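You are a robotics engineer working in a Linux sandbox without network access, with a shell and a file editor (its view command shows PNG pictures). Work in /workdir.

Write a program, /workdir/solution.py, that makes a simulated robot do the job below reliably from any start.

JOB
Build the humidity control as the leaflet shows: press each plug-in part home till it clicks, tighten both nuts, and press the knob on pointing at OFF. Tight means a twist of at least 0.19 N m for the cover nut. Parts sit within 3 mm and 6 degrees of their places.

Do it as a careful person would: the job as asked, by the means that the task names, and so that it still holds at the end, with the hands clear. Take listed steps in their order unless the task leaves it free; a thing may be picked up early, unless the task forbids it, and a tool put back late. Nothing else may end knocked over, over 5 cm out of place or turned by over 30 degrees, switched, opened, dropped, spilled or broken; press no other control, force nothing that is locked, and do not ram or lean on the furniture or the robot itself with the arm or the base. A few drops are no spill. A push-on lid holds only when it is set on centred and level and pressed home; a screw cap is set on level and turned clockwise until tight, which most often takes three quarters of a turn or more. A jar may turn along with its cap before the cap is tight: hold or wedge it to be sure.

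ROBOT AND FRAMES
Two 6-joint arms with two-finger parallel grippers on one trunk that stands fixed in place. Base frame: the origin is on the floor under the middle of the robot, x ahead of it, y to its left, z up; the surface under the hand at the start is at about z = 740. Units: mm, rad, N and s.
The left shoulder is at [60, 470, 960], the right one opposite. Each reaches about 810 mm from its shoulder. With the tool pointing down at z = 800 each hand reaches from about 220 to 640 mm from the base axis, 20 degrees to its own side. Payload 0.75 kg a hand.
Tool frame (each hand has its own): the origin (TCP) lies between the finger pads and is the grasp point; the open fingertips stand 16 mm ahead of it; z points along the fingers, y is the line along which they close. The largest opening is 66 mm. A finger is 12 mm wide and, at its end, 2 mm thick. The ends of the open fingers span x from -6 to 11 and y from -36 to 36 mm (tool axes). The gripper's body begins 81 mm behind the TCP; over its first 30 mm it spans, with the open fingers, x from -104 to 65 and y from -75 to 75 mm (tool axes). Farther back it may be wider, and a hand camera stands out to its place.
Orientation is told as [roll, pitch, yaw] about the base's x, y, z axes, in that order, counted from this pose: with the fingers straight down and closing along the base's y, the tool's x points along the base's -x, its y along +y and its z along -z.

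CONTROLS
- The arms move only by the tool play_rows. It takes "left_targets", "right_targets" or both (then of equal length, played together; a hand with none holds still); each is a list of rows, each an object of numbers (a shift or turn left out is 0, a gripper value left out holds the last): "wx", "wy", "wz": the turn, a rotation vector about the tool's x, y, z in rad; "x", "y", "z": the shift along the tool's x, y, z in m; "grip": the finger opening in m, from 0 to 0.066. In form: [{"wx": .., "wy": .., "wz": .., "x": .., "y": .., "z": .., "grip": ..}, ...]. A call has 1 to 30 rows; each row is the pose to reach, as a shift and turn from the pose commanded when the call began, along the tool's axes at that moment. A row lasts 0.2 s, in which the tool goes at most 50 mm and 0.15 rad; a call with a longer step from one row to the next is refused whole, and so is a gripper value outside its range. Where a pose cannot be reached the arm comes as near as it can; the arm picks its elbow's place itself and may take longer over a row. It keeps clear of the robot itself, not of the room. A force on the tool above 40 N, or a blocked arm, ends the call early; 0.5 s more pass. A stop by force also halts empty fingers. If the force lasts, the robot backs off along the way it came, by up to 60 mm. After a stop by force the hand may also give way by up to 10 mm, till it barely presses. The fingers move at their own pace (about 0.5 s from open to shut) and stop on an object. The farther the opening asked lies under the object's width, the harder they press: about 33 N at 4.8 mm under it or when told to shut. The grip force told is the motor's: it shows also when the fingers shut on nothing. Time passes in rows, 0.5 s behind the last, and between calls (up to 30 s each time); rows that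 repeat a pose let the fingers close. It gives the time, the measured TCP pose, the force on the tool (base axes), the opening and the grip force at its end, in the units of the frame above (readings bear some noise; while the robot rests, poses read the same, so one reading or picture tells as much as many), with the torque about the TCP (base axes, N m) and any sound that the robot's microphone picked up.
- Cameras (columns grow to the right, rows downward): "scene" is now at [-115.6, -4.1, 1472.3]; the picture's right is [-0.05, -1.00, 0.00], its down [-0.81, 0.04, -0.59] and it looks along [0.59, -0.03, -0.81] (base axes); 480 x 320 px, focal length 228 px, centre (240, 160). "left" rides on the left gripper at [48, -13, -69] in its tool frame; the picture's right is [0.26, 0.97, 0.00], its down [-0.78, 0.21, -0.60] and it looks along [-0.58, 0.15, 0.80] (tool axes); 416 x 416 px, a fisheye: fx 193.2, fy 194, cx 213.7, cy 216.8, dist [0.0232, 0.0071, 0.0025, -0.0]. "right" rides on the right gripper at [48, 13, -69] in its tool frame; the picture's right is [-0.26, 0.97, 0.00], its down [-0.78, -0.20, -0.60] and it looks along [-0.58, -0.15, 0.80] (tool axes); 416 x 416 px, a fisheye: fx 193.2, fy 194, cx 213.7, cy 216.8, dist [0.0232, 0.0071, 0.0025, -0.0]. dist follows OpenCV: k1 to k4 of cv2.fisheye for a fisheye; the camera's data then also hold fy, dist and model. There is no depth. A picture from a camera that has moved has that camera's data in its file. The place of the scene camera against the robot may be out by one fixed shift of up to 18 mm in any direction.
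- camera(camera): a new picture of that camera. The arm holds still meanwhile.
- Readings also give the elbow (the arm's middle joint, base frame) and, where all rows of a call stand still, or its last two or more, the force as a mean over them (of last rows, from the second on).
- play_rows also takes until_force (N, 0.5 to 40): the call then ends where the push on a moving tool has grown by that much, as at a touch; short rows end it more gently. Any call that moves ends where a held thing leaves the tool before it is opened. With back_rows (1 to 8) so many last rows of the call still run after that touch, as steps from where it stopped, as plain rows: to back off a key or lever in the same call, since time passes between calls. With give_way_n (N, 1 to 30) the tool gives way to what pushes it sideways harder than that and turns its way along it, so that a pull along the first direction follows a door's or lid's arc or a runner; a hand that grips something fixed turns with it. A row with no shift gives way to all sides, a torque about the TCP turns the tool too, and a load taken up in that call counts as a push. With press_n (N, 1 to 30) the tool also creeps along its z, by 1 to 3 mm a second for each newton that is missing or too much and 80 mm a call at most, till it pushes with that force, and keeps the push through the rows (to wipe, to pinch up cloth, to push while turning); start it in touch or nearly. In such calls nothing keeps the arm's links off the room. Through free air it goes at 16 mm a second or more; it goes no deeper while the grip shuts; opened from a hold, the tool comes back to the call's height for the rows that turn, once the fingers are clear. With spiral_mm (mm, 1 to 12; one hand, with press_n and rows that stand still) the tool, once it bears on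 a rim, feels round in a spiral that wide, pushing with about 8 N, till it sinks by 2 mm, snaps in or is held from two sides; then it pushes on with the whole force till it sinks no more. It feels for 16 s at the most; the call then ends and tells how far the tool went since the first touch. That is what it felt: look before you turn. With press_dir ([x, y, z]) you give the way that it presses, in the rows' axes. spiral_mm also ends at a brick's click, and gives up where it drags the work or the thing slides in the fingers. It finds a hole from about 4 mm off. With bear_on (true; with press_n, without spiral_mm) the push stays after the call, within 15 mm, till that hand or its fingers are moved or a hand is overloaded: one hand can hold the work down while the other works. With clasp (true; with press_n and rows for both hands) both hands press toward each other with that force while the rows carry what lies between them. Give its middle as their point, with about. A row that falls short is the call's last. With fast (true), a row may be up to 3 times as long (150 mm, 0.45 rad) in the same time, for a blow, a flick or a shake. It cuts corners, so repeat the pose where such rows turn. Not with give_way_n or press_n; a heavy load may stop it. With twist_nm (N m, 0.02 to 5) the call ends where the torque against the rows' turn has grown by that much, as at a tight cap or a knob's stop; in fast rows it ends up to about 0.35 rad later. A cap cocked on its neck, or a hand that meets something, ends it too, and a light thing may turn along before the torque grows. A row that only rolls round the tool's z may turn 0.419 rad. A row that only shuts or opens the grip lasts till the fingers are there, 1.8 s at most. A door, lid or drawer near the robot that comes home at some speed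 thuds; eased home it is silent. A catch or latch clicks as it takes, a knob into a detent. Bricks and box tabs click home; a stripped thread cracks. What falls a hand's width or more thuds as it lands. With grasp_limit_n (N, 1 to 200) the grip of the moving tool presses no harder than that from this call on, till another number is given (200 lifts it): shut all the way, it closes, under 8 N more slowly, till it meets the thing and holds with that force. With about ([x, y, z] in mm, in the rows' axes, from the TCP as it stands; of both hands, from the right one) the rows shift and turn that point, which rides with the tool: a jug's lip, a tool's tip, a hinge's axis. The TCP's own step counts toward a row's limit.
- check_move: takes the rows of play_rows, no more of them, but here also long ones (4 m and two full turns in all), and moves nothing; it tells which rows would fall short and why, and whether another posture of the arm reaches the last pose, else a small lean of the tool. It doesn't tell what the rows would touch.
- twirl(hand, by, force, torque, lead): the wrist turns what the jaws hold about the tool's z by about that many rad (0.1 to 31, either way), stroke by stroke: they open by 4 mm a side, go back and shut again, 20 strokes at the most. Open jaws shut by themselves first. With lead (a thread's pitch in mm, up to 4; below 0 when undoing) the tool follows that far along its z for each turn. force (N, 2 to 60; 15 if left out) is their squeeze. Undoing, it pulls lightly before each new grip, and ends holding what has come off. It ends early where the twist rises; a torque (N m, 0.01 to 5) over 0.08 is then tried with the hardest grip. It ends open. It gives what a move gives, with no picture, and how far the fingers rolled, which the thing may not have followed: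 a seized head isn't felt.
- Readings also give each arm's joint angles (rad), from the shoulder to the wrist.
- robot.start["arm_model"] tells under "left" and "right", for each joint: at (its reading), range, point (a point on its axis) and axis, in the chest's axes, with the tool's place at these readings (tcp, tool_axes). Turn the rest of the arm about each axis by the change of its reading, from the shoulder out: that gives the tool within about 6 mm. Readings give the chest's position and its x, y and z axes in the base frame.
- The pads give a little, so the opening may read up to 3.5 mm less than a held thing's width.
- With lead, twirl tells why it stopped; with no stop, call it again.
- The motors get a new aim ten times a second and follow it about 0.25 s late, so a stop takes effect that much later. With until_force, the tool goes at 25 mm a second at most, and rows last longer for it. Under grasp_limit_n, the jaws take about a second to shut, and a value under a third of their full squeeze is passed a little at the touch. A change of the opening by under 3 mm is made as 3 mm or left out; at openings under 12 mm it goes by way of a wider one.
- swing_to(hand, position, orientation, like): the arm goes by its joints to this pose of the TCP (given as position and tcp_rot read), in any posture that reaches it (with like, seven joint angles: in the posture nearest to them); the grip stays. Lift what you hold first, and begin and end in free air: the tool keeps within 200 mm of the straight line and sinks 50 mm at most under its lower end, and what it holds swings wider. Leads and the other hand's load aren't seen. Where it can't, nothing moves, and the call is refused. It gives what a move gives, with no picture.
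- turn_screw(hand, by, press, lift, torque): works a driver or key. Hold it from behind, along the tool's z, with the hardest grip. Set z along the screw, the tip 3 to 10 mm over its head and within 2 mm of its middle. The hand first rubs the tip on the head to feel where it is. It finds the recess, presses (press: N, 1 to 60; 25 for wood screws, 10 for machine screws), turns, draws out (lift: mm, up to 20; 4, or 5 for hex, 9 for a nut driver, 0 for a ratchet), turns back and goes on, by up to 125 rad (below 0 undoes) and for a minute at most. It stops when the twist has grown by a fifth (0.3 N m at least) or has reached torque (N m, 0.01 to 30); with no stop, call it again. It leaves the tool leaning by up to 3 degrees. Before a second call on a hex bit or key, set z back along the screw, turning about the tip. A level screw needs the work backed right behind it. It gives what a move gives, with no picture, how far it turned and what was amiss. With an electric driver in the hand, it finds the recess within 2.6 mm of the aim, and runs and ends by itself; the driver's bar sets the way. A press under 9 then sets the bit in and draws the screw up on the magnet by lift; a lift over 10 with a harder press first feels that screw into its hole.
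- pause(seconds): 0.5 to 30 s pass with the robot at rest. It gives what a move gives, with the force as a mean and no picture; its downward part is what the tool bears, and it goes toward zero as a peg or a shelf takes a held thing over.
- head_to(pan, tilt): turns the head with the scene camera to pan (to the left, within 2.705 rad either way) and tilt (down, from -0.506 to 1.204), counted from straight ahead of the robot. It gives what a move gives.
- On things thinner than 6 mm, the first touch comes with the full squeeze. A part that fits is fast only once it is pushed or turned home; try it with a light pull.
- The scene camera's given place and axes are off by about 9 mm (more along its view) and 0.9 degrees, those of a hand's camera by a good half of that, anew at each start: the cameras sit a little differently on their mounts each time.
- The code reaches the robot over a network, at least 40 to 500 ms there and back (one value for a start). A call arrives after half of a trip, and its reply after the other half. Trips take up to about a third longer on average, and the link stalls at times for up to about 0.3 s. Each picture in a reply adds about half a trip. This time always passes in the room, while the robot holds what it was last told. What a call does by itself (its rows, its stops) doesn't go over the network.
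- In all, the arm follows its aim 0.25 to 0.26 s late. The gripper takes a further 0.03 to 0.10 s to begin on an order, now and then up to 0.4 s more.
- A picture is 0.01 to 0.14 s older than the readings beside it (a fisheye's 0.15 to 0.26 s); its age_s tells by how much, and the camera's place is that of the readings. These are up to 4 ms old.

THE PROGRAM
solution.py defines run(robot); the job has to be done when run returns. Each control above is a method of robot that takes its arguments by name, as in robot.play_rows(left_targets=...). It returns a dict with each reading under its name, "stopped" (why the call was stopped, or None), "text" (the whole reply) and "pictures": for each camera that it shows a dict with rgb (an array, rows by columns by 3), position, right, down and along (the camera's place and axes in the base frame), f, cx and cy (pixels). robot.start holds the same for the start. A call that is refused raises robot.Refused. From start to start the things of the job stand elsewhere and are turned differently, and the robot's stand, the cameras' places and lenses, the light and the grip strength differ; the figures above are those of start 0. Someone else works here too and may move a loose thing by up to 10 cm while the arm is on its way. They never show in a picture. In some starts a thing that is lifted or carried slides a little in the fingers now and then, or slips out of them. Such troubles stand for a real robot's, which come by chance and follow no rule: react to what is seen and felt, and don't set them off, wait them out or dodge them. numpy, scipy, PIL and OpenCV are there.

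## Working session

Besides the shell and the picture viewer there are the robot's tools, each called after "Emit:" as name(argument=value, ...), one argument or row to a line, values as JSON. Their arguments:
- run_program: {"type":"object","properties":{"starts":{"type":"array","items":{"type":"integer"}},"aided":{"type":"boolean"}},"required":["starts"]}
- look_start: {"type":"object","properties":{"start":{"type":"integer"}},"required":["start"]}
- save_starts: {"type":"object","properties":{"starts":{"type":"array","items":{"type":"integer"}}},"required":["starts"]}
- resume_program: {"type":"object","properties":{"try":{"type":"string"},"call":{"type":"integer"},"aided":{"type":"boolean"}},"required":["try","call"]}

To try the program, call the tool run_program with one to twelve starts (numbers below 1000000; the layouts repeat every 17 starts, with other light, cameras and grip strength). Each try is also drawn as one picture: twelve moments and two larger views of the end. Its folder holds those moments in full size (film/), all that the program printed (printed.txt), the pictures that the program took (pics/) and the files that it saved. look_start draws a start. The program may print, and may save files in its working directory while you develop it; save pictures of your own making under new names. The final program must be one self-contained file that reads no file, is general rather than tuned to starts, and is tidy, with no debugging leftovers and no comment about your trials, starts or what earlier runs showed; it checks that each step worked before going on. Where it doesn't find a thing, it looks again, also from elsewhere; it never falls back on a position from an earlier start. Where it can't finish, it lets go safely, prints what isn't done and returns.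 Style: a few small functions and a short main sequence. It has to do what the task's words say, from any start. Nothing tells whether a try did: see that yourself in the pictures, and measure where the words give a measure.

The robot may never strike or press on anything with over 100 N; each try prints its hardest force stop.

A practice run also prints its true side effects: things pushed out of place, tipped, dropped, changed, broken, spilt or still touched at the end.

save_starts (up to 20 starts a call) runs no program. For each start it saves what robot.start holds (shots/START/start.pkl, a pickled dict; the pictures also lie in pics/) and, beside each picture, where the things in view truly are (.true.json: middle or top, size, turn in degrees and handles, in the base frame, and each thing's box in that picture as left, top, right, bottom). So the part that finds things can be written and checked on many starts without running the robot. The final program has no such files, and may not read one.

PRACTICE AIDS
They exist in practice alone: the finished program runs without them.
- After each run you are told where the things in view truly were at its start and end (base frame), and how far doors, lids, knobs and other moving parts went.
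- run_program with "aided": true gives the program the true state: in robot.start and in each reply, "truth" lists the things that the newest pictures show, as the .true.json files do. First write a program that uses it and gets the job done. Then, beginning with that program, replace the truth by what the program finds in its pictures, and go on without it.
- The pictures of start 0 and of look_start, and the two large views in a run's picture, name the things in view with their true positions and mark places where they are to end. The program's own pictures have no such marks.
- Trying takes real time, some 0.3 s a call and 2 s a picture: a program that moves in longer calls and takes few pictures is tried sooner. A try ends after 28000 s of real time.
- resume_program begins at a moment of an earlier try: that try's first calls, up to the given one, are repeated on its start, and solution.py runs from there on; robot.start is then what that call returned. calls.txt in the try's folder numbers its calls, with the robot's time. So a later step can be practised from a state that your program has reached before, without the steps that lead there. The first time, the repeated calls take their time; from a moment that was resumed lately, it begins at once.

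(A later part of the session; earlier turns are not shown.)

```bash
cd /workdir; git status --short | head; wc -l src/*.py dev/*.py | tail -70; cat src/a_geometry.py src/b_models.py
```

```text
   184 dev/m.py
     5 dev/mg.py
    28 dev/n.py
    17 dev/pl.py
    31 dev/t1.py
    19 dev/t10.py
    46 dev/t11.py
     6 dev/t12.py
    12 dev/t13.py
    19 dev/t14.py
    12 dev/t15.py
    12 dev/t16.py
    22 dev/t17.py
     8 dev/t18.py
     5 dev/t19.py
    18 dev/t2.py
    23 dev/t20.py
    23 dev/t21.py
    26 dev/t22.py
    12 dev/t23.py
    35 dev/t24.py
    25 dev/t25.py
    11 dev/t26.py
    19 dev/t27.py
     2 dev/t28.py
     6 dev/t29.py
    12 dev/t3.py
     9 dev/t30.py
    12 dev/t31.py
    10 dev/t32.py
     8 dev/t33.py
    15 dev/t34.py
    14 dev/t35.py
    25 dev/t36.py
    16 dev/t37.py
     8 dev/t38.py
    11 dev/t39.py
    16 dev/t4.py
     8 dev/t40.py
    25 dev/t41.py
    11 dev/t42.py
    19 dev/t43.py
    25 dev/t44.py
    10 dev/t45.py
    29 dev/t46.py
     7 dev/t47.py
    21 dev/t5.py
    16 dev/t6.py
    33 dev/t7.py
     8 dev/t8.py
    22 dev/t9.py
    66 dev/u.py
     8 dev/x1.py
    18 dev/x10.py
     8 dev/x11.py
    12 dev/x12.py
    23 dev/x13.py
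    13 dev/x14.py
    21 dev/x15.py
    18 dev/x16.py
    13 dev/x17.py
    25 dev/x2.py
    18 dev/x3.py
    20 dev/x4.py
    16 dev/x5.py
    17 dev/x6.py
     6 dev/x7.py
    20 dev/x8.py
    15 dev/x9.py
  3106 total
import contextlib
import itertools

import cv2
import numpy as np
from scipy.spatial import ConvexHull
from scipy.spatial.transform import Rotation

X, Y, Z = np.eye(3)


# ---------------------------------------------------------------- poses (4 x 4 matrices, mm)

def unit(v):
    return v / np.maximum(np.linalg.norm(v, axis=-1, keepdims=True), 1e-12)


def turn(vector):
    return Rotation.from_rotvec(np.array(vector, float)).as_matrix()


def turn_vector(matrix):
    return Rotation.from_matrix(matrix).as_rotvec()


def pose(place=(0, 0, 0), axes=np.eye(3)):
    result = np.zeros(np.broadcast_shapes(np.shape(place)[:-1], np.shape(axes)[:-2]) + (4, 4))
    result[..., :3, :3], result[..., :3, 3], result[..., 3, 3] = axes, place, 1
    return result


def inverse(p):
    back = np.swapaxes(p[..., :3, :3], -1, -2)
    return pose(-(back @ p[..., :3, 3:])[..., 0], back)


def apply(p, points):
    points = np.asarray(points, float)
    return points @ np.swapaxes(p[..., :3, :3], -1, -2) + (p[..., None, :3, 3] if points.ndim > 1 else p[..., :3, 3])


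def shifted(p, shift):
    return pose(shift) @ p


def twisted(p, twist, pivot=None):
    """The pose turned by twist[3:] about the pivot (its own origin if none) and shifted by twist[:3]."""
    pivot = p[:3, 3] if pivot is None else pivot
    axes = turn(twist[3:])
    return pose(pivot - axes @ pivot + twist[:3], axes) @ p


def difference(goal, p):
    """The twist that takes p to the goal."""
    axes = goal[..., :3, :3] @ np.swapaxes(p[..., :3, :3], -1, -2)
    return np.concatenate([goal[..., :3, 3] - p[..., :3, 3], turn_vector(axes)], -1)


def distance(a, b):
    """How far two poses are apart, in mm and in degrees."""
    twist = difference(a, b)
    return np.linalg.norm(twist[..., :3], axis=-1), np.degrees(np.linalg.norm(twist[..., 3:], axis=-1))


def heading(vector):
    return np.arctan2(vector[1], vector[0])


def spread(mm, degrees):
    """Information matrix of a pose that is known this well; each figure is one value or one per axis."""
    return np.diag(np.r_[np.broadcast_to(mm, 3), np.radians(np.broadcast_to(degrees, 3))] ** -2.0)


# ---------------------------------------------------------------- shapes made of convex solids

def box(x, y, z, colour):
    return np.array(list(itertools.product(x, y, z)), float), colour


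def block(x, y, depth, width, z, colour):
    return box((x - depth / 2, x + depth / 2), (y - width / 2, y + width / 2), z, colour)


def disc(x, y, radius, z, colour, sides=16):
    angles = np.arange(sides) * 2 * np.pi / sides
    return np.array([(x + radius * np.cos(a), y + radius * np.sin(a), h) for h in z for a in angles]), colour


def frame(x, y, depth, width, wall, z, colour):
    """Four walls round a rectangular opening."""
    return ([block(x + s * (depth + wall) / 2, y, wall, width + 2 * wall, z, colour) for s in (-1, 1)]
            + [block(x, y + s * (width + wall) / 2, depth, wall, z, colour) for s in (-1, 1)])


def skin(solids, step):
    """Points about a step apart all over the solids' faces, and their corners."""
    points = []
    for corners, _ in solids:
        for a, b, c in corners[ConvexHull(corners).simplices]:
            count = int(2 * np.linalg.norm([b - a, c - b, a - c], axis=1).max() / step) + 1
            u, v = np.array(np.tril_indices(count + 1))[..., None] / count
            points.append(a + u * (b - a) + v * (c - b))
    points = np.vstack(points)
    _, first = np.unique(np.round(points / step), axis=0, return_index=True)
    return np.vstack([points[first]] + [corners for corners, _ in solids])


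class Shape:
    """Coloured convex solids, with points along their edges."""

    def __init__(self, solids, step=1.0):
        self.solids = solids
        self.colours = np.array([colour for _, colour in solids], float)
        self.corners = np.vstack([points for points, _ in solids])
        self.middles = np.array([(points.min(0) + points.max(0)) / 2 for points, _ in solids])
        self.radii = np.array([np.linalg.norm(p - m, axis=1).max() for (p, _), m in zip(solids, self.middles)])
        faces, edges, first = [], [], 0
        for points, _ in solids:
            planes, sides = self._hull(points)
            faces.append(planes)
            edges += [(first + a, first + b, n, m) for a, b, n, m in sides]
            first += len(points)
        self.is_box = np.array([len(planes) <= 6 for planes in faces])
        self.planes = np.tile(np.float32([0, 0, 0, -1]), (len(faces), max(map(len, faces)), 1))
        for i, planes in enumerate(faces):
            self.planes[i, :len(planes)] = planes
        self._sample(*map(np.array, zip(*edges)), step)

    @staticmethod
    def _hull(points):
        hull = ConvexHull(points)
        alike = np.abs(hull.equations[:, None] - hull.equations).max(2) < 1e-4
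        face = alike.argmax(1)
        sides = [(*np.delete(hull.simplices[i], k), hull.equations[i, :3], hull.equations[j, :3])
                 for i in range(len(face)) for k, j in enumerate(hull.neighbors[i]) if i < j and face[i] != face[j]]
        return hull.equations[np.unique(face)], sides

    def _sample(self, start, end, normal_a, normal_b, step):
        length = np.linalg.norm(self.corners[end] - self.corners[start], axis=1)
        count = np.round(length / step + 0.1).astype(int)
        edge = np.repeat(np.arange(len(count)), count)
        self.fraction = (np.arange(len(edge)) - np.repeat(np.cumsum(count) - count, count) + 0.5) / count[edge]
        self.start, self.end = start[edge], end[edge]
        along = self.corners[self.end] - self.corners[self.start]
        self.points = self.corners[self.start] + along * self.fraction[:, None]
        self.tangents = along / count[edge, None]
        self.normal_a, self.normal_b = normal_a[edge], normal_b[edge]
        self.rounded = np.sum(self.normal_a * self.normal_b, 1) > 0.85
        self.rank = np.arange(len(edge)) * 0.618034 % 1

    def cast(self, origin, rays):
        """Distance, colour and normal of what each ray meets first (distance inf if nothing)."""
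        to_middle = self.middles - origin
        along = np.float32(rays) @ np.float32(to_middle.T)
        outside = np.sum(to_middle ** 2, 1) - self.radii ** 2
        ray, solid = np.nonzero(along > np.where(outside > 0, np.sqrt(np.abs(outside)), -np.inf))
        depth, normals = np.full(len(ray), np.inf), np.zeros((len(ray), 3))
        height = np.float32(self.planes[..., :3] @ origin + self.planes[..., 3])
        for group, count in ((self.is_box[solid], 6), (~self.is_box[solid], self.planes.shape[1])):
            facing = self.planes[solid[group], :count, :3]
            slope = np.einsum("nkj,nj->nk", facing, np.float32(rays[ray[group]]))
            reach = -height[solid[group], :count] / np.where(slope == 0, 1e-9, slope)
            entries = np.where(slope < 0, reach, -np.inf)
            entry, leave = entries.max(1), np.where(slope >= 0, reach, np.inf).min(1)
            depth[group] = np.where((entry <= leave) & (entry > 0), entry, np.inf)
            normals[group] = facing[np.arange(len(entry)), entries.argmax(1)]
        nearest = np.full(len(rays), np.inf)
        np.minimum.at(nearest, ray, depth)
        won = np.isfinite(depth) & (depth == nearest[ray])
        colour, normal = np.zeros((len(rays), 3)), np.zeros((len(rays), 3))
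        colour[ray[won]], normal[ray[won]] = self.colours[solid[won]], normals[won]
        return nearest, colour, normal

    def facets(self, step):
        """For each colour of the surface: points about a step apart, and the area that each stands for, as a normal."""
        low, high, found = self.corners.min(0), self.corners.max(0), []
        counts = np.ceil((high - low) / step).astype(int)
        cells = low + (np.indices(counts).reshape(3, -1).T + 0.5) * (high - low) / counts
        for axis, side in itertools.product(range(3), (-1, 1)):
            origin = (low + high) / 2 + side * 3000 * np.eye(3)[axis]
            rays = unit(cells[cells[:, axis] == cells[0, axis]] - origin)
            depth, colour, normal = self.cast(origin, rays)
            area = np.prod(np.delete((high - low) / counts, axis)) * np.abs(normal[:, [axis]])
            found.append(np.c_[colour, origin + rays * np.minimum(depth, 1e4)[:, None], normal * area][np.isfinite(depth)])
        colours, points, areas = np.split(np.float32(np.vstack(found)), 3, 1)
        return [(tuple(c), points[np.all(colours == c, 1)], areas[np.all(colours == c, 1)])
                for c in np.unique(colours, axis=0).astype(int).tolist() if tuple(c) != SLOT]


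def cast(things, origin, rays):
    """Distance, colour, normal and index of the first of the (shape, pose) pairs that each ray meets."""
    depth, owner = np.full(len(rays), np.inf), np.full(len(rays), -1)
    colour, normal = np.zeros((len(rays), 3)), np.zeros((len(rays), 3))
    for i, (shape, at) in enumerate(things):
        d, c, n = shape.cast(apply(inverse(at), origin), rays @ at[:3, :3])
        nearer = d < depth
        depth[nearer], colour[nearer], normal[nearer], owner[nearer] = d[nearer], c[nearer], n[nearer] @ at[:3, :3].T, i
    return depth, colour, normal, owner


# ---------------------------------------------------------------- the kit and the gripper, as measured
# The working frame has its origin on top of the kit board's middle, x away from the robot and y to the left.
# Every part has its origin at the middle of its underside, and these same axes once it is fitted.

WOOD, POCKET, TABLE_GREY, BOARD_GREEN = (190, 160, 113), (164, 124, 85), (140, 149, 148), (44, 92, 58)
WHITE, BLACK, SLOT, NAVY, SLATE = (220, 214, 200), (54, 52, 48), (65, 65, 62), (63, 72, 77), (72, 81, 86)
STEEL, BRASS, YELLOW = (140, 136, 132), (175, 138, 58), (228, 190, 52)
RED, PURPLE, GREEN, ORANGE = (205, 62, 54), (135, 84, 162), (80, 170, 98), (236, 134, 61)
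BLUE, GREY = (62, 113, 184), (168, 171, 174)
BACKDROP = np.array([170.0, 160.0, 135.0])
LENS_CIRCLE = 222

TABLE_TOP, BOARD_SIZE, LEAFLET_FROM = -12, (320, 760), 215
CASE_PLACE, STAND_PLACE, PCB_LEVEL, COVER_LEVEL = (45, 0, 0), (70, 255, 8), 12, 7.5
STUDS, STUD_TOP, SOCKET_FLOOR, COVER_TOP, KNOB_LEVEL = (86, -86), 71, 3.6, 52, 64
SHAFT_DEPTH, THREAD, TIGHT, STROKE_OPENING = 12, 4, 0.21, 37
KNOB_HEIGHT, FOOT, FINGERTIP, PAD_MIDDLE, BITE = 19.8, 6, 15, 3.7, 1.5

FUSE, SENSOR, RELAY, PLUG = (9, 22, 24), (14, 26, 32), (28, 22, 35), (13, 28, 26)
PLUG_INS = [("red fuse", FUSE, RED, (-2, 30)), ("purple fuse", FUSE, PURPLE, (-2, 60)),
            ("sensor", SENSOR, WHITE, (-4, -48)),
            ("first relay", RELAY, YELLOW, (36, -5)), ("second relay", RELAY, YELLOW, (36, -52)),
            ("green plug", PLUG, GREEN, (-43, 60)), ("orange plug", PLUG, ORANGE, (-43, 20)),
            ("blue plug", PLUG, BLUE, (-43, -20)), ("grey plug", PLUG, GREY, (-43, -60))]
POCKETS = [(325, RELAY), (265, RELAY), (195, FUSE), (145, FUSE), (80, SENSOR),
           (-80, PLUG), (-140, PLUG), (-200, PLUG), (-260, PLUG)]


def kit_shape():
    solids = [block(0, 0, *BOARD_SIZE, (TABLE_TOP, 0), WOOD), block(-148.8, 0, 12.5, 120, (0, 0.1), WHITE)]
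    for y, (depth, width, _) in POCKETS:
        solids += frame(-95, y, depth - 2.3, width - 2.3, 5.2, (0, 6), POCKET)
    for side in (-1, 1):
        solids.append(block(STAND_PLACE[0], STAND_PLACE[1] + side * 60, 130, 8, (0, STAND_PLACE[2]), POCKET))
        solids.append(block(CASE_PLACE[0], side * 106.3, 39.5, 11.8, (0, 5.5), NAVY))
        solids += [block(CASE_PLACE[0] + end * 71.4, side * 74.5, 11.8, 27.5, (0, 5.5), NAVY) for end in (-1, 1)]
    return Shape(solids)


def case_shape():
    solids = [block(0, 0, 129, 199, (0, 4), WHITE)] + frame(0, 0, 123.5, 193, 3.5, (0, 17.3), WHITE)
    for y in STUDS:
        solids += [disc(0, y, 4.2, (4, 54), BRASS), disc(0, y, 3.1, (54, STUD_TOP), BRASS)]
    return Shape(solids + [disc(x, y, 5, (4, PCB_LEVEL), WHITE) for x in (-48, 48) for y in (-80, 0, 80)])


def pcb_shape():
    solids = [block(0, 0, 120, 190, (0, 1.5), BOARD_GREEN), block(37, 52, 29, 35, (1.5, 29), NAVY),
              disc(0, 0, 11, (1.5, 19.5), STEEL), disc(0, 0, 3, (19.5, 70), STEEL)]
    for _, size, colour, (x, y) in PLUG_INS:
        solids += frame(x, y, size[0] - 3.5, size[1] - 3.5, 2.4, (1.5, 9.2), BLACK if size == RELAY else colour)
    solids += [disc(0, y, 4.8, (1.5, 1.55), SLOT) for y in STUDS]
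    return Shape(solids + [disc(x, y, 4, (1.5, 12.3), BLACK) for x, y in ((-24, 84), (32, -83.5), (45, -83.5))])


def plug_in_shape(size, colour):
    depth, width, height = size
    foot_colour = {FUSE: STEEL, RELAY: BLACK}.get(size, colour)
    foot = np.vstack([block(0, 0, depth - 4 - 2 * cut, width - 4 - 2 * cut, (1 - cut, FOOT), colour)[0] for cut in (0, 1)])
    solids = [block(0, 0, depth - 0.35, width - 0.35, (FOOT + 0.2, height - 0.15), colour), (foot, foot_colour)]
    if size == PLUG:
        solids += [block(0, y, depth - 0.3, 4.5, (10.3, 14.8), SLOT) for y in (-8, 0, 8)]
    if size == SENSOR:
        solids += [block(0, y, depth - 0.3, 1.6, (18, height - 0.1), SLOT) for y in (-8, -4, 0, 4, 8)]
    return Shape(solids, 0.5)


def cover_shape():
    top = (COVER_TOP, COVER_TOP + 0.05)
    return Shape([block(0, 0, 138, 208, (0, COVER_TOP), WHITE), disc(0, 0, 24.3, (COVER_TOP, 63.2), WHITE, 24),
                  disc(0, 0, 4.1, (63, 63.25), BLACK, 12), block(-55, 0, 22, 200, top, NAVY)]
                 + [disc(0, y, 3.6, top, BLACK, 12) for y in STUDS])


def nut_shape():
    return Shape([disc(0, 0, 12.35, (3, 12.7), BRASS, 24), disc(0, 0, 7.3, (0, 3), BRASS),
                  disc(0, 0, 3.2, (-0.05, 12.75), BLACK, 12)], 0.5)


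def knob_shape():
    return Shape([disc(0, 0, 15.6, (0, KNOB_HEIGHT), SLATE, 24),
                  box((-1.4, 1.4), (3, 15.2), (KNOB_HEIGHT, KNOB_HEIGHT + 0.1), WHITE)], 0.5)


def finger_solids(opening):
    """The wedges, and the knuckles behind them, in the tool's frame."""
    tip = [(x, y, FINGERTIP) for x in (-1.3, 8.7) for y in (0, 1.3)]
    wedge = np.array(tip + [(18.2, 5, -35), (18.4, 23.2, -35), (-26, 7, -55), (-26, 23, -55)])
    roll = disc(15.4, -48.5, 9.7, (5.3, 29.7), BLACK)[0][:, [0, 2, 1]]
    foot = box((-22, 16.2), (5.9, 29), (-85, -52), BLACK)[0]
    return [[((points + Y * opening / 2) * (1, side, 1), BLACK) for points in group for side in (-1, 1)]
            for group in ([wedge], [roll, foot])]


def palm_solids(camera):
    """The rail, the motor, the wrist and the two camera housings, in the tool's frame."""
    return [box((-32, 22), (-76, 76), (-108, -81), BLACK), disc(0, 0, 48, (-225, -108), BLACK),
            box((-106, -30), (-24, 24), (-145, -92), BLACK), box((20, 67), camera[1] + np.array([-18, 18]), (-104, -62), BLACK)]


TABLE = Shape([block(100, 0, 1000, 1600, (-40, TABLE_TOP), TABLE_GREY)], 500)
KIT = kit_shape()
WALLS = Shape([box((LEAFLET_FROM - 3, 500), (-250, 250), (-12, 400), WHITE), box((-500, -345), (-700, 700), (-12, 400), BLACK)], 500)bash: git: command not found
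```

```bash
cd /workdir; cat src/j_moves.py
```

```text
# ---------------------------------------------------------------- taking a part and putting it down

def lifted(tool, height):
    """The tool's pose moved up in the plane between its fingers."""
    return shifted(tool, height * unit(Z - tool[:3, 1] * tool[2, 1]))


def reach_for(bench, arm, part, grasp, opening):
    bench.travel(arm, lifted(part.pose @ grasp, 32), opening)
    bench.confirm(part, bench.look(arm))
    tool = part.pose @ grasp
    for height in (18, 9, 3):
        arm.step(lifted(tool, height))
    arm.settle(tool, 1.2, 5, 1.3)


def take(bench, arm, part, grasp, opening):
    reach_for(bench, arm, part, grasp, opening)
    hold = part.squeezed(inverse(arm.tool) @ part.pose)
    arm.grip(0)
    if not opening - 26 < arm.opening < opening - 5 or arm.opening < 3:
        raise Setback(f"the fingers missed the {part.name}")
    arm.load, arm.width, arm.hold, arm.first_hold = part, arm.opening, hold, hold
    for height in (12, 20):
        arm.step(shifted(arm.tool, height * Z))
    bench.check_hold(arm)


def holding(arm, goal, height):
    """The tool's pose that has the load so high over a goal."""
    return shifted(goal, height * Z) @ inverse(arm.hold)


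def height_over(arm, goal):
    return (arm.tool @ arm.hold)[2, 3] - goal[2, 3]


def bring(bench, arm, goal, heights):
    """Carry the load over the goal and down to the last of the heights, looking on the way."""
    bench.travel(arm, holding(arm, goal, heights[0]))
    for height in heights[1:]:
        bench.check_hold(arm)
        arm.settle(holding(arm, goal, height), 1.2, 3, 2.5)
    arm.settle(holding(arm, goal, heights[-1]), 0.9, 3, 3)


def withdraw(arm, gap):
    arm.grip(arm.opening + gap + 1)
    arm.load, tool = None, arm.tool
    for height in (8, 20, 36):
        arm.step(lifted(tool, height), 6)


def put_down(bench, arm, place):
    part = arm.load
    bring(bench, arm, place, (25, 10, 4))
    arm.step(holding(arm, place, -2))
    part.pose = shifted(place, (apply(arm.tool @ arm.hold, part.middle) - apply(place, part.middle)) * (1, 1, 0))
    part.information = spread((3, 3, 0.2), (0.3, 0.3, 5))
    withdraw(arm, TAKE_GAP)
    bench.confirm(part, bench.look(arm))


# ---------------------------------------------------------------- fitting a part

def lower(bench, arm, goal):
    """Thread the circuit board or the cover over the studs and down onto its seat."""
    part, top = arm.load, arm.load.rise
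    bring(bench, arm, goal, (top + 4, top - 2))
    for height in np.linspace(top - 9, 1, 9):
        if height > 35:
            bench.check_hold(arm)
        arm.settle(holding(arm, goal, height), 1.3, 3, 3)
        if height_over(arm, goal) > height + 6:
            arm.seek(3)
    arm.push(5)
    if height_over(arm, goal) > 3:
        arm.seek(3)
    arm.relax()
    if height_over(arm, goal) > 3:
        raise Setback(f"the {part.name} did not go down")
    withdraw(arm, RELEASE_GAP + 3)
    part.pose, part.fitted = goal, True


def enters(bench, arm, goal, depth):
    """Set the load lightly into a socket or onto a pin of that depth; returns whether it went in."""
    bring(bench, arm, goal, depth + np.array([26, 12, 5]))
    for height in np.linspace(depth + 1, 1, 1 + round(depth / 6)):
        arm.step(holding(arm, goal, height), 2)
    arm.push(4)
    return height_over(arm, goal) < 0.65 * depth


def clicks(arm):
    """Push harder and harder till the load clicks; returns whether it did."""
    with contextlib.suppress(Setback):
        for force in (16, 27, 36, 46):
            if "snap" not in arm.heard:
                arm.push(force)
    arm.relax()
    return "snap" in arm.heard


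def press_home(bench, arm, goal):
    part, arm.heard = arm.load, ""
    if not (enters(bench, arm, goal, SHAFT_DEPTH if part.round else FOOT) and clicks(arm)):
        arm.seek(4)
        if not clicks(arm):
            raise Setback(f"the {part.name} did not click")
    withdraw(arm, RELEASE_GAP)
    part.pose, part.fitted = goal, True


def set_on(bench, arm, goal):
    """Slide a nut down its stud to where the thread begins."""
    nut, start = arm.load, shifted(goal, THREAD * Z)
    if not enters(bench, arm, start, STUD_TOP - start[2, 3]):
        arm.seek(4)
        if height_over(arm, start) > 3.5:
            raise Setback(f"the {nut.name} did not go onto its stud")
    arm.relax()
    withdraw(arm, RELEASE_GAP + 3)
    nut.pose, nut.fitted, nut.information = goal, True, spread((0.3, 0.3, 3), 0.3)


def best_stroke(bench, nut):
    """The arm, and its tool poses round the nut, that make the easiest long clockwise stroke."""
    ways, relief, options = grasps([(Y, None, Z * 8.5, 0)], np.arange(-45, 46, 5))[0], bench.relief(nut), []
    tools = nut.pose @ pose(axes=about(-Z, np.radians(np.arange(0, 660, 6)))) @ ways[:, None]
    for arm, arc in itertools.product(bench.arms, tools):
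        jumps = np.abs(np.diff(arm.model.joints(arc), axis=0)).max(1) > 0.3
        costs = posture_cost(arm, arc, rise=25) + np.r_[np.where(jumps, np.inf, 0), 0]
        costs[costs < 5] += relief.crowding(apply(arc[costs < 5], arm.hand.cloud(STROKE_OPENING)))
        options += [((costs[first:first + count].mean() + 1 + 0.2 * bench.is_parked(arm)) / count, arm, arc[first:first + count])
                    for first in range(60) for count in (10, 16, 22, 28, 37, 46)]
    return min(options, key=lambda option: option[0])[1:]


def stroke(arm, path, **options):
    """Grip the nut and turn it along a path of joint angles; returns whether the twist stopped that."""
    arm.grip(0)
    if not 19 < arm.opening < 27:
        raise Setback("the fingers missed the nut")
    try:
        arm.play(arm.aim + path[1:] - path[0], twist_nm=TIGHT, **options)
    except Setback:
        if "torque" not in (arm.reply["stopped"] or ""):
            raise
    return bool(arm.reply["stopped"])


def tighten(bench, nut):
    """Turn a nut clockwise, stroke by stroke, till a fresh grip meets the full twist at once."""
    arm, arc = best_stroke(bench, nut)
    bench.travel(arm, lifted(arc[0], 25), STROKE_OPENING)
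    bench.look(arm)
    arm.step(lifted(arc[0], 8))
    arm.step(arc[0])
    path, lead, firm = arm.joints_for(arc), arm.leads(arm.joints).mean(0), False
    for _ in range(10 * 60 // len(arc)):
        arm.settle(arc[0], 1.8, 3, 1.3)
        was_firm = firm
        firm = stroke(arm, np.linspace(path[0], path[4], 8)) if was_firm else stroke(arm, path[::3], fast=True)
        if firm and was_firm:
            return withdraw(arm, 12)
        arm.grip(STROKE_OPENING)
        reached = np.linalg.norm(path - arm.joints, axis=1).argmin()
        arm.play(path[:max(reached, 1):3][::-1] + lead, fast=True)
        lead = lead + 0.7 * (path[0] - arm.joints)
    raise Setback(f"the {nut.name} did not get tight")


# ---------------------------------------------------------------- the job

def recover(bench, part):
    """Get the hands clear after a setback. A part that is no longer held has to be found anew."""
    for arm in bench.arms:
        if not bench.is_parked(arm):
            arm.resume()
            if arm.load is None or arm.opening < arm.width - 2.5:
                arm.grip(arm.opening + 6)
                arm.load = None
            arm.sweep(bench.ascent(arm, arm.tool, bench.outline(arm, arm.tool)[:, 2].min() + 30)[1:], 8)
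    return any(arm.load for arm in bench.arms)


def install(bench, part, parent, fit):
    """Bring a part to its place by as many moves as it takes; returns whether it got there."""
    setbacks, near = 0, None
    while not part.fitted and setbacks < 7:
        try:
            if part.pose is None:
                bench.find(part, near)
            arm, grasp, opening, place, final = plan(bench.arms, part, bench.relief(part), parent.pose @ part.seat @ part.twins)
            if arm.load is None:
                take(bench, arm, part, grasp, opening)
            elif final:
                fit(bench, arm, place)
            else:
                put_down(bench, arm, place)
        except Setback as setback:
            print(f"{part.name}: {setback}")
            setbacks, near = setbacks + 1, None if part.pose is None else part.centre
            if not recover(bench, part):
                part.pose = None
    return part.fitted
```

```bash
cd /workdir; cat src/e_arm.py src/f_parts.py
```

```text
# ---------------------------------------------------------------- moving an arm

class Setback(Exception):
    """A step did not go as planned."""


class Arm:
    """One arm. Its joints are soft and stick, so each is aimed past its goal."""

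    def __init__(self, robot, name, kit):
        self.robot, self.name, self.sign = robot, name, 1 if name == "right" else -1
        self.heard = ""
        self.read(robot.start)
        self.seat = inverse(forward(self.sign, self.joints)) @ View(robot.start["pictures"][name]).camera
        self.model = Calibration(self.sign, inverse(kit), self.seat)
        self.hand, self.drift = Hand(self.seat[:3, 3]), np.eye(4)
        self.aim = self.joints
        self.load = self.hold = self.first_hold = self.width = None

    @property
    def tool(self):
        return self.drift @ self.model.tool(self.joints)

    def joints_for(self, tools):
        return self.model.joints(inverse(self.drift) @ tools)

    def read(self, reply):
        self.reply, self.opening = reply, reply[self.name + "_opening"]
        self.heard += reply.get("heard", "")
        self.force = np.array(reply.get(self.name + "_mean force", reply[self.name + "_contact_force"]))
        self.joints = np.delete(reply[self.name + "_joint angles"], 2)
        axes = Rotation.from_euler("xyz", reply[self.name + "_tcp_rot"]).as_matrix() * (-1, 1, -1)
        self.refine(pose(reply[self.name + "_position"], axes), 0.0005)

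    def refine(self, tool, joint_error):
        """Sharpen the coarse joint readings with the reading of the tool's pose."""
        slopes = jacobian(self.sign, self.joints)
        pulls = slopes.T @ spread(0.1, 0.07)
        miss = difference(tool, forward(self.sign, self.joints))
        self.joints = self.joints + np.linalg.solve(pulls @ slopes + np.eye(6) / joint_error ** 2, pulls @ miss)

    def play(self, aims, grips=None, **options):
        """Play rows of aimed joint angles, each with a finger opening if grips are given."""
        for first in range(0, len(aims), 30):
            batch = np.array(aims[first:first + 30])
            steps = inverse(forward(self.sign, self.aim)) @ forward(self.sign, batch)
            table = np.c_[steps[:, :3, 3] / 1000, turn_vector(steps[:, :3, :3])]
            if grips is not None:
                table = np.c_[table, np.clip(np.broadcast_to(grips, len(aims))[first:first + 30], 0, 66) / 1000]
            rows = [dict(zip(("x", "y", "z", "wx", "wy", "wz", "grip"), row)) for row in table.tolist()]
            self.read(self.robot.play_rows(**{self.name + "_targets": rows}, **options))
            self.aim = batch[-1]
            if self.reply["stopped"]:
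                self.aim = self.joints
                raise Setback(f"the {self.name} arm was stopped: {self.reply['stopped']}")
            if "out of reach" in self.reply["text"]:
                self.resume()
                raise Setback(f"the {self.name} arm fell short")

    def between(self, start, end, pace):
        """Joint angles up to the end, so that the tool goes at most pace mm, or 1/300 of that in rad, a row."""
        tools = forward(self.sign, np.linspace(start, end, 21))
        mm, degrees = distance(tools[1:], tools[:-1])
        count = int(np.ceil(20 * max(mm.max(), 300 * np.radians(degrees.max()), 1e-6) / pace))
        return list(np.linspace(start, end, count + 1)[1:])

    def leads(self, joints):
        """How far the aim has to lie ahead of each joint, at the least, to move it backward and forward."""
        load = np.hypot(*(forward(self.sign, joints)[:2, 3] - (60, -470 * self.sign))) / 700
        return np.array([[-3, -36 * load, -11, -3, -6, -3], [2, -10 * load, -4, 2, 0, 2]]) / 1000

    def sweep(self, route, pace=36, grip=None, **options):
        """Go briskly through a list of joint angles."""
        aims = [self.aim] + [np.minimum(joints + self.leads(joints).mean(0), HIGHEST - 0.002) for joints in route]
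        self.play([row for a, b in zip(aims, aims[1:]) for row in self.between(a, b, pace)], grip, **options)

    def resume(self):
        """Aim the arm at where it is, by its joints, so that its aim is known exactly again."""
        self.aim = np.minimum(self.joints + self.leads(self.joints).mean(0), HIGHEST - 0.002)
        tool = forward(self.sign, self.aim)
        angles = Rotation.from_matrix(tool[:3, :3] * (-1, 1, -1)).as_euler("xyz")
        self.read(self.robot.swing_to(hand=self.name, position=tool[:3, 3].tolist(), orientation=angles.tolist(),
                                      like=np.insert(self.aim, 2, 0).tolist()))

    def way_to(self, tool):
        """The joint motion toward a pose nearby; small errors are left to the joints that stick least."""
        size = np.abs(difference(tool, self.tool) * (1, 1, 1, 200, 200, 200)).max()
        damping, way = np.diag(((0.002 + 0.003 * size) * np.array([1, 1, 0.7, 2, 2, 2])) ** -2), np.zeros(6)
        for _ in range(3):
            slopes = np.kron(np.eye(2), self.model.base[:3, :3]) @ jacobian(self.sign, self.joints + way + self.model.offsets)
            pulls = slopes.T @ spread((0.25, 0.25, 0.6), 0.4)
            miss = difference(tool, self.drift @ self.model.tool(self.joints + way))
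            way = way + np.linalg.solve(pulls @ slopes + damping, pulls @ miss - damping @ way)
        return way

    def step(self, tool, pace=4, grip=None):
        """Go slowly to a pose nearby."""
        way, lead = self.way_to(tool), self.aim - self.joints
        if slack(self.joints + way) < -0.1:
            raise Setback(f"the {self.name} arm cannot reach there")
        backward_lead, forward_lead = self.leads(self.joints)
        lead = np.select([way < -0.001, way > 0.001], [np.minimum(lead, backward_lead), np.maximum(lead, forward_lead)], lead)
        aims = np.minimum(self.between(self.joints + lead, self.joints + way + lead, pace), HIGHEST - 0.002)
        self.play(self.between(self.aim, aims[0], 30) + list(aims[1:]), grip)

    def settle(self, tool, within=1.0, tries=4, leeway=1):
        """Step to a pose till it is within so many mm and degrees, and in height within leeway times as many mm."""
        for _ in range(tries):
            miss = difference(tool, self.tool) * (1, 1, 1 / leeway, 57, 57, 57)
            if np.linalg.norm(miss.reshape(2, 3), axis=1).max() < within:
                break
            self.step(tool)

    def push(self, force):
        """Push the load straight down with that force: each joint is aimed ahead by its share of the torque."""
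        slopes = jacobian(self.sign, self.joints)
        lever = forward(self.sign, self.joints)[:3, :3] @ self.hold[:3, 3]
        torques = (slopes[2] + np.cross(lever, Z) @ slopes[3:]) / 1000
        aim = np.minimum(self.aim - (force - self.force[2]) * torques / STIFFNESS, HIGHEST - 0.002)
        self.play(self.between(self.aim, aim, 10) + [aim] * 3)

    def relax(self):
        self.sweep([self.joints], 20)

    def seek(self, width):
        """Bear down lightly and feel round for a hole."""
        down = -forward(self.sign, self.aim)[2, :3]
        self.read(self.robot.play_rows(**{self.name + "_targets": [{"z": 0}] * 3}, press_n=8, press_dir=down.tolist(),
                                       spiral_mm=width))
        self.resume()

    def grip(self, opening, force=200):
        self.play([self.aim] * 2, opening, grasp_limit_n=force)


# ---------------------------------------------------------------- the parts, and the ways to hold them

def grasps(pinches, leans):
    """Tool poses, widths and costs for (closing axis, width, point, cost) pinches, leaning about that axis."""
    tools, widths, costs = [], [], []
    for closing, width, point, cost in pinches:
        down = -X if abs(closing[2]) > 0.5 else -Z
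        along = about(closing, np.radians(leans)) @ down
        axes = np.stack([np.cross(closing, along), np.broadcast_to(closing, along.shape), along], -1)
        tools += list(pose(point - axes @ (PAD_MIDDLE, 0, FINGERTIP - BITE), axes))
        widths, costs = widths + [width] * len(leans), costs + [cost] * len(leans)
    return np.array(tools), np.array(widths), np.array(costs)


def round_pinches(diameter, height, cost=0.0, count=24):
    return [(axes[:, 0], diameter, Z * height, cost) for axes in about(Z, np.arange(count) * 2 * np.pi / count)]


class Part:
    """A part: its shape and colour, how it can be held and can lie, where it belongs, and where it is."""

    def __init__(self, name, shape, colour, ways, rests, twins, seat, rise=45):
        self.name, self.shape, self.colour, self.rise = name, shape, colour, rise
        self.grasps, self.widths, self.costs = ways
        self.middle = (shape.corners.min(0) + shape.corners.max(0)) / 2
        self.size = np.ptp(shape.corners, axis=0)
        self.small = bool(self.size.max() < 50)
        self.round = self.small and twins != 2
        self.rests = turn(np.radians(rests))
        self.twins = pose(axes=about(Z, np.arange(twins) * 2 * np.pi / twins))
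        self.skin = skin(shape.solids[:2], 3 if self.small else 6)
        self.facets = shape.facets(self.size.max() / 7 if self.small else 12)
        self.seat, self.pose, self.information, self.fitted = seat, None, None, False

    @property
    def centre(self):
        return apply(self.pose, self.middle)

    def face(self, direction):
        """The normal of the part's side that is nearest to a direction, both in its own frame."""
        flat = len(self.twins) == 2 or abs(direction[2]) > 0.7
        return unit(direction * (np.abs(direction) == np.abs(direction).max() if flat else (1, 1, 0)))

    def squeezed(self, hold):
        """The pose in the tool's frame that the part takes when the fingers shut on it."""
        pinch = np.array([PAD_MIDDLE, 0, FINGERTIP - BITE])
        hold = twisted(hold, np.r_[0, 0, 0, np.cross(hold[:3, :3] @ self.face(hold[1, :3]), Y)], pinch)
        return shifted(hold, -Y * apply(hold, self.middle)[1])

    def resting(self, axes, x, y, level):
        """Poses with these axes, the middle over x and y and the lowest corner at that level."""
        place = -axes @ self.middle + (x, y, 0)
        place[..., 2] = level - (axes[..., 2, :] @ self.shape.corners.T).min(-1)
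        return pose(place, axes)


def plug_in(name, size, colour, socket):
    depth, width, height = size
    pinches = [(side * axis, across, Z * level + X * off, cost + extra) for side in (-1, 1)
               for axis, across, off, cost in ((Y, width, 0, 0), (Y, width, 2.5, 0.5), (Y, width, -2.5, 0.5), (X, depth, 0, 0.3))
               for level, extra in ((height - 10, 0), (height - 5, 0.6))]
    pinches += [(side * Z, height, Z * height / 2, 1) for side in (-1, 1)]
    rests = [(0, 0, 0), (0, 90, 0), (90, 0, 0), (180, 0, 0)]
    return Part(name, plug_in_shape(size, colour), colour, grasps(pinches, np.arange(-180, 180, 10)), rests, 2,
                pose((*socket, SOCKET_FLOOR)))


def all_parts():
    upright, leans = [(0, 0, 0)], np.arange(-80, 81, 5)
    pcb = Part("circuit board", pcb_shape(), BOARD_GREEN,
               grasps(round_pinches(22, 11) + round_pinches(6, 55, 1), leans), upright, 1, pose(Z * PCB_LEVEL), 70)
    cover = Part("cover", cover_shape(), WHITE, grasps(round_pinches(48.6, 59), leans), upright, 1, pose(Z * COVER_LEVEL), 90)
    nuts = [Part(f"{side} nut", nut_shape(), BRASS, grasps(round_pinches(24.7, 8), np.arange(-180, 180, 10)),
                 upright + [(90, 0, 0), (180, 0, 0)], 24, pose((0, y, COVER_LEVEL + COVER_TOP)))
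            for side, y in zip(("left", "right"), STUDS)]
    knob = Part("knob", knob_shape(), SLATE, grasps(round_pinches(31.2, 11), np.arange(-180, 180, 10)),
                upright + [(90, 0, 0), (180, 0, 0)], 1, pose(Z * (COVER_LEVEL + KNOB_LEVEL)))
    return pcb, [plug_in(*row) for row in PLUG_INS], cover, nuts, knob
```

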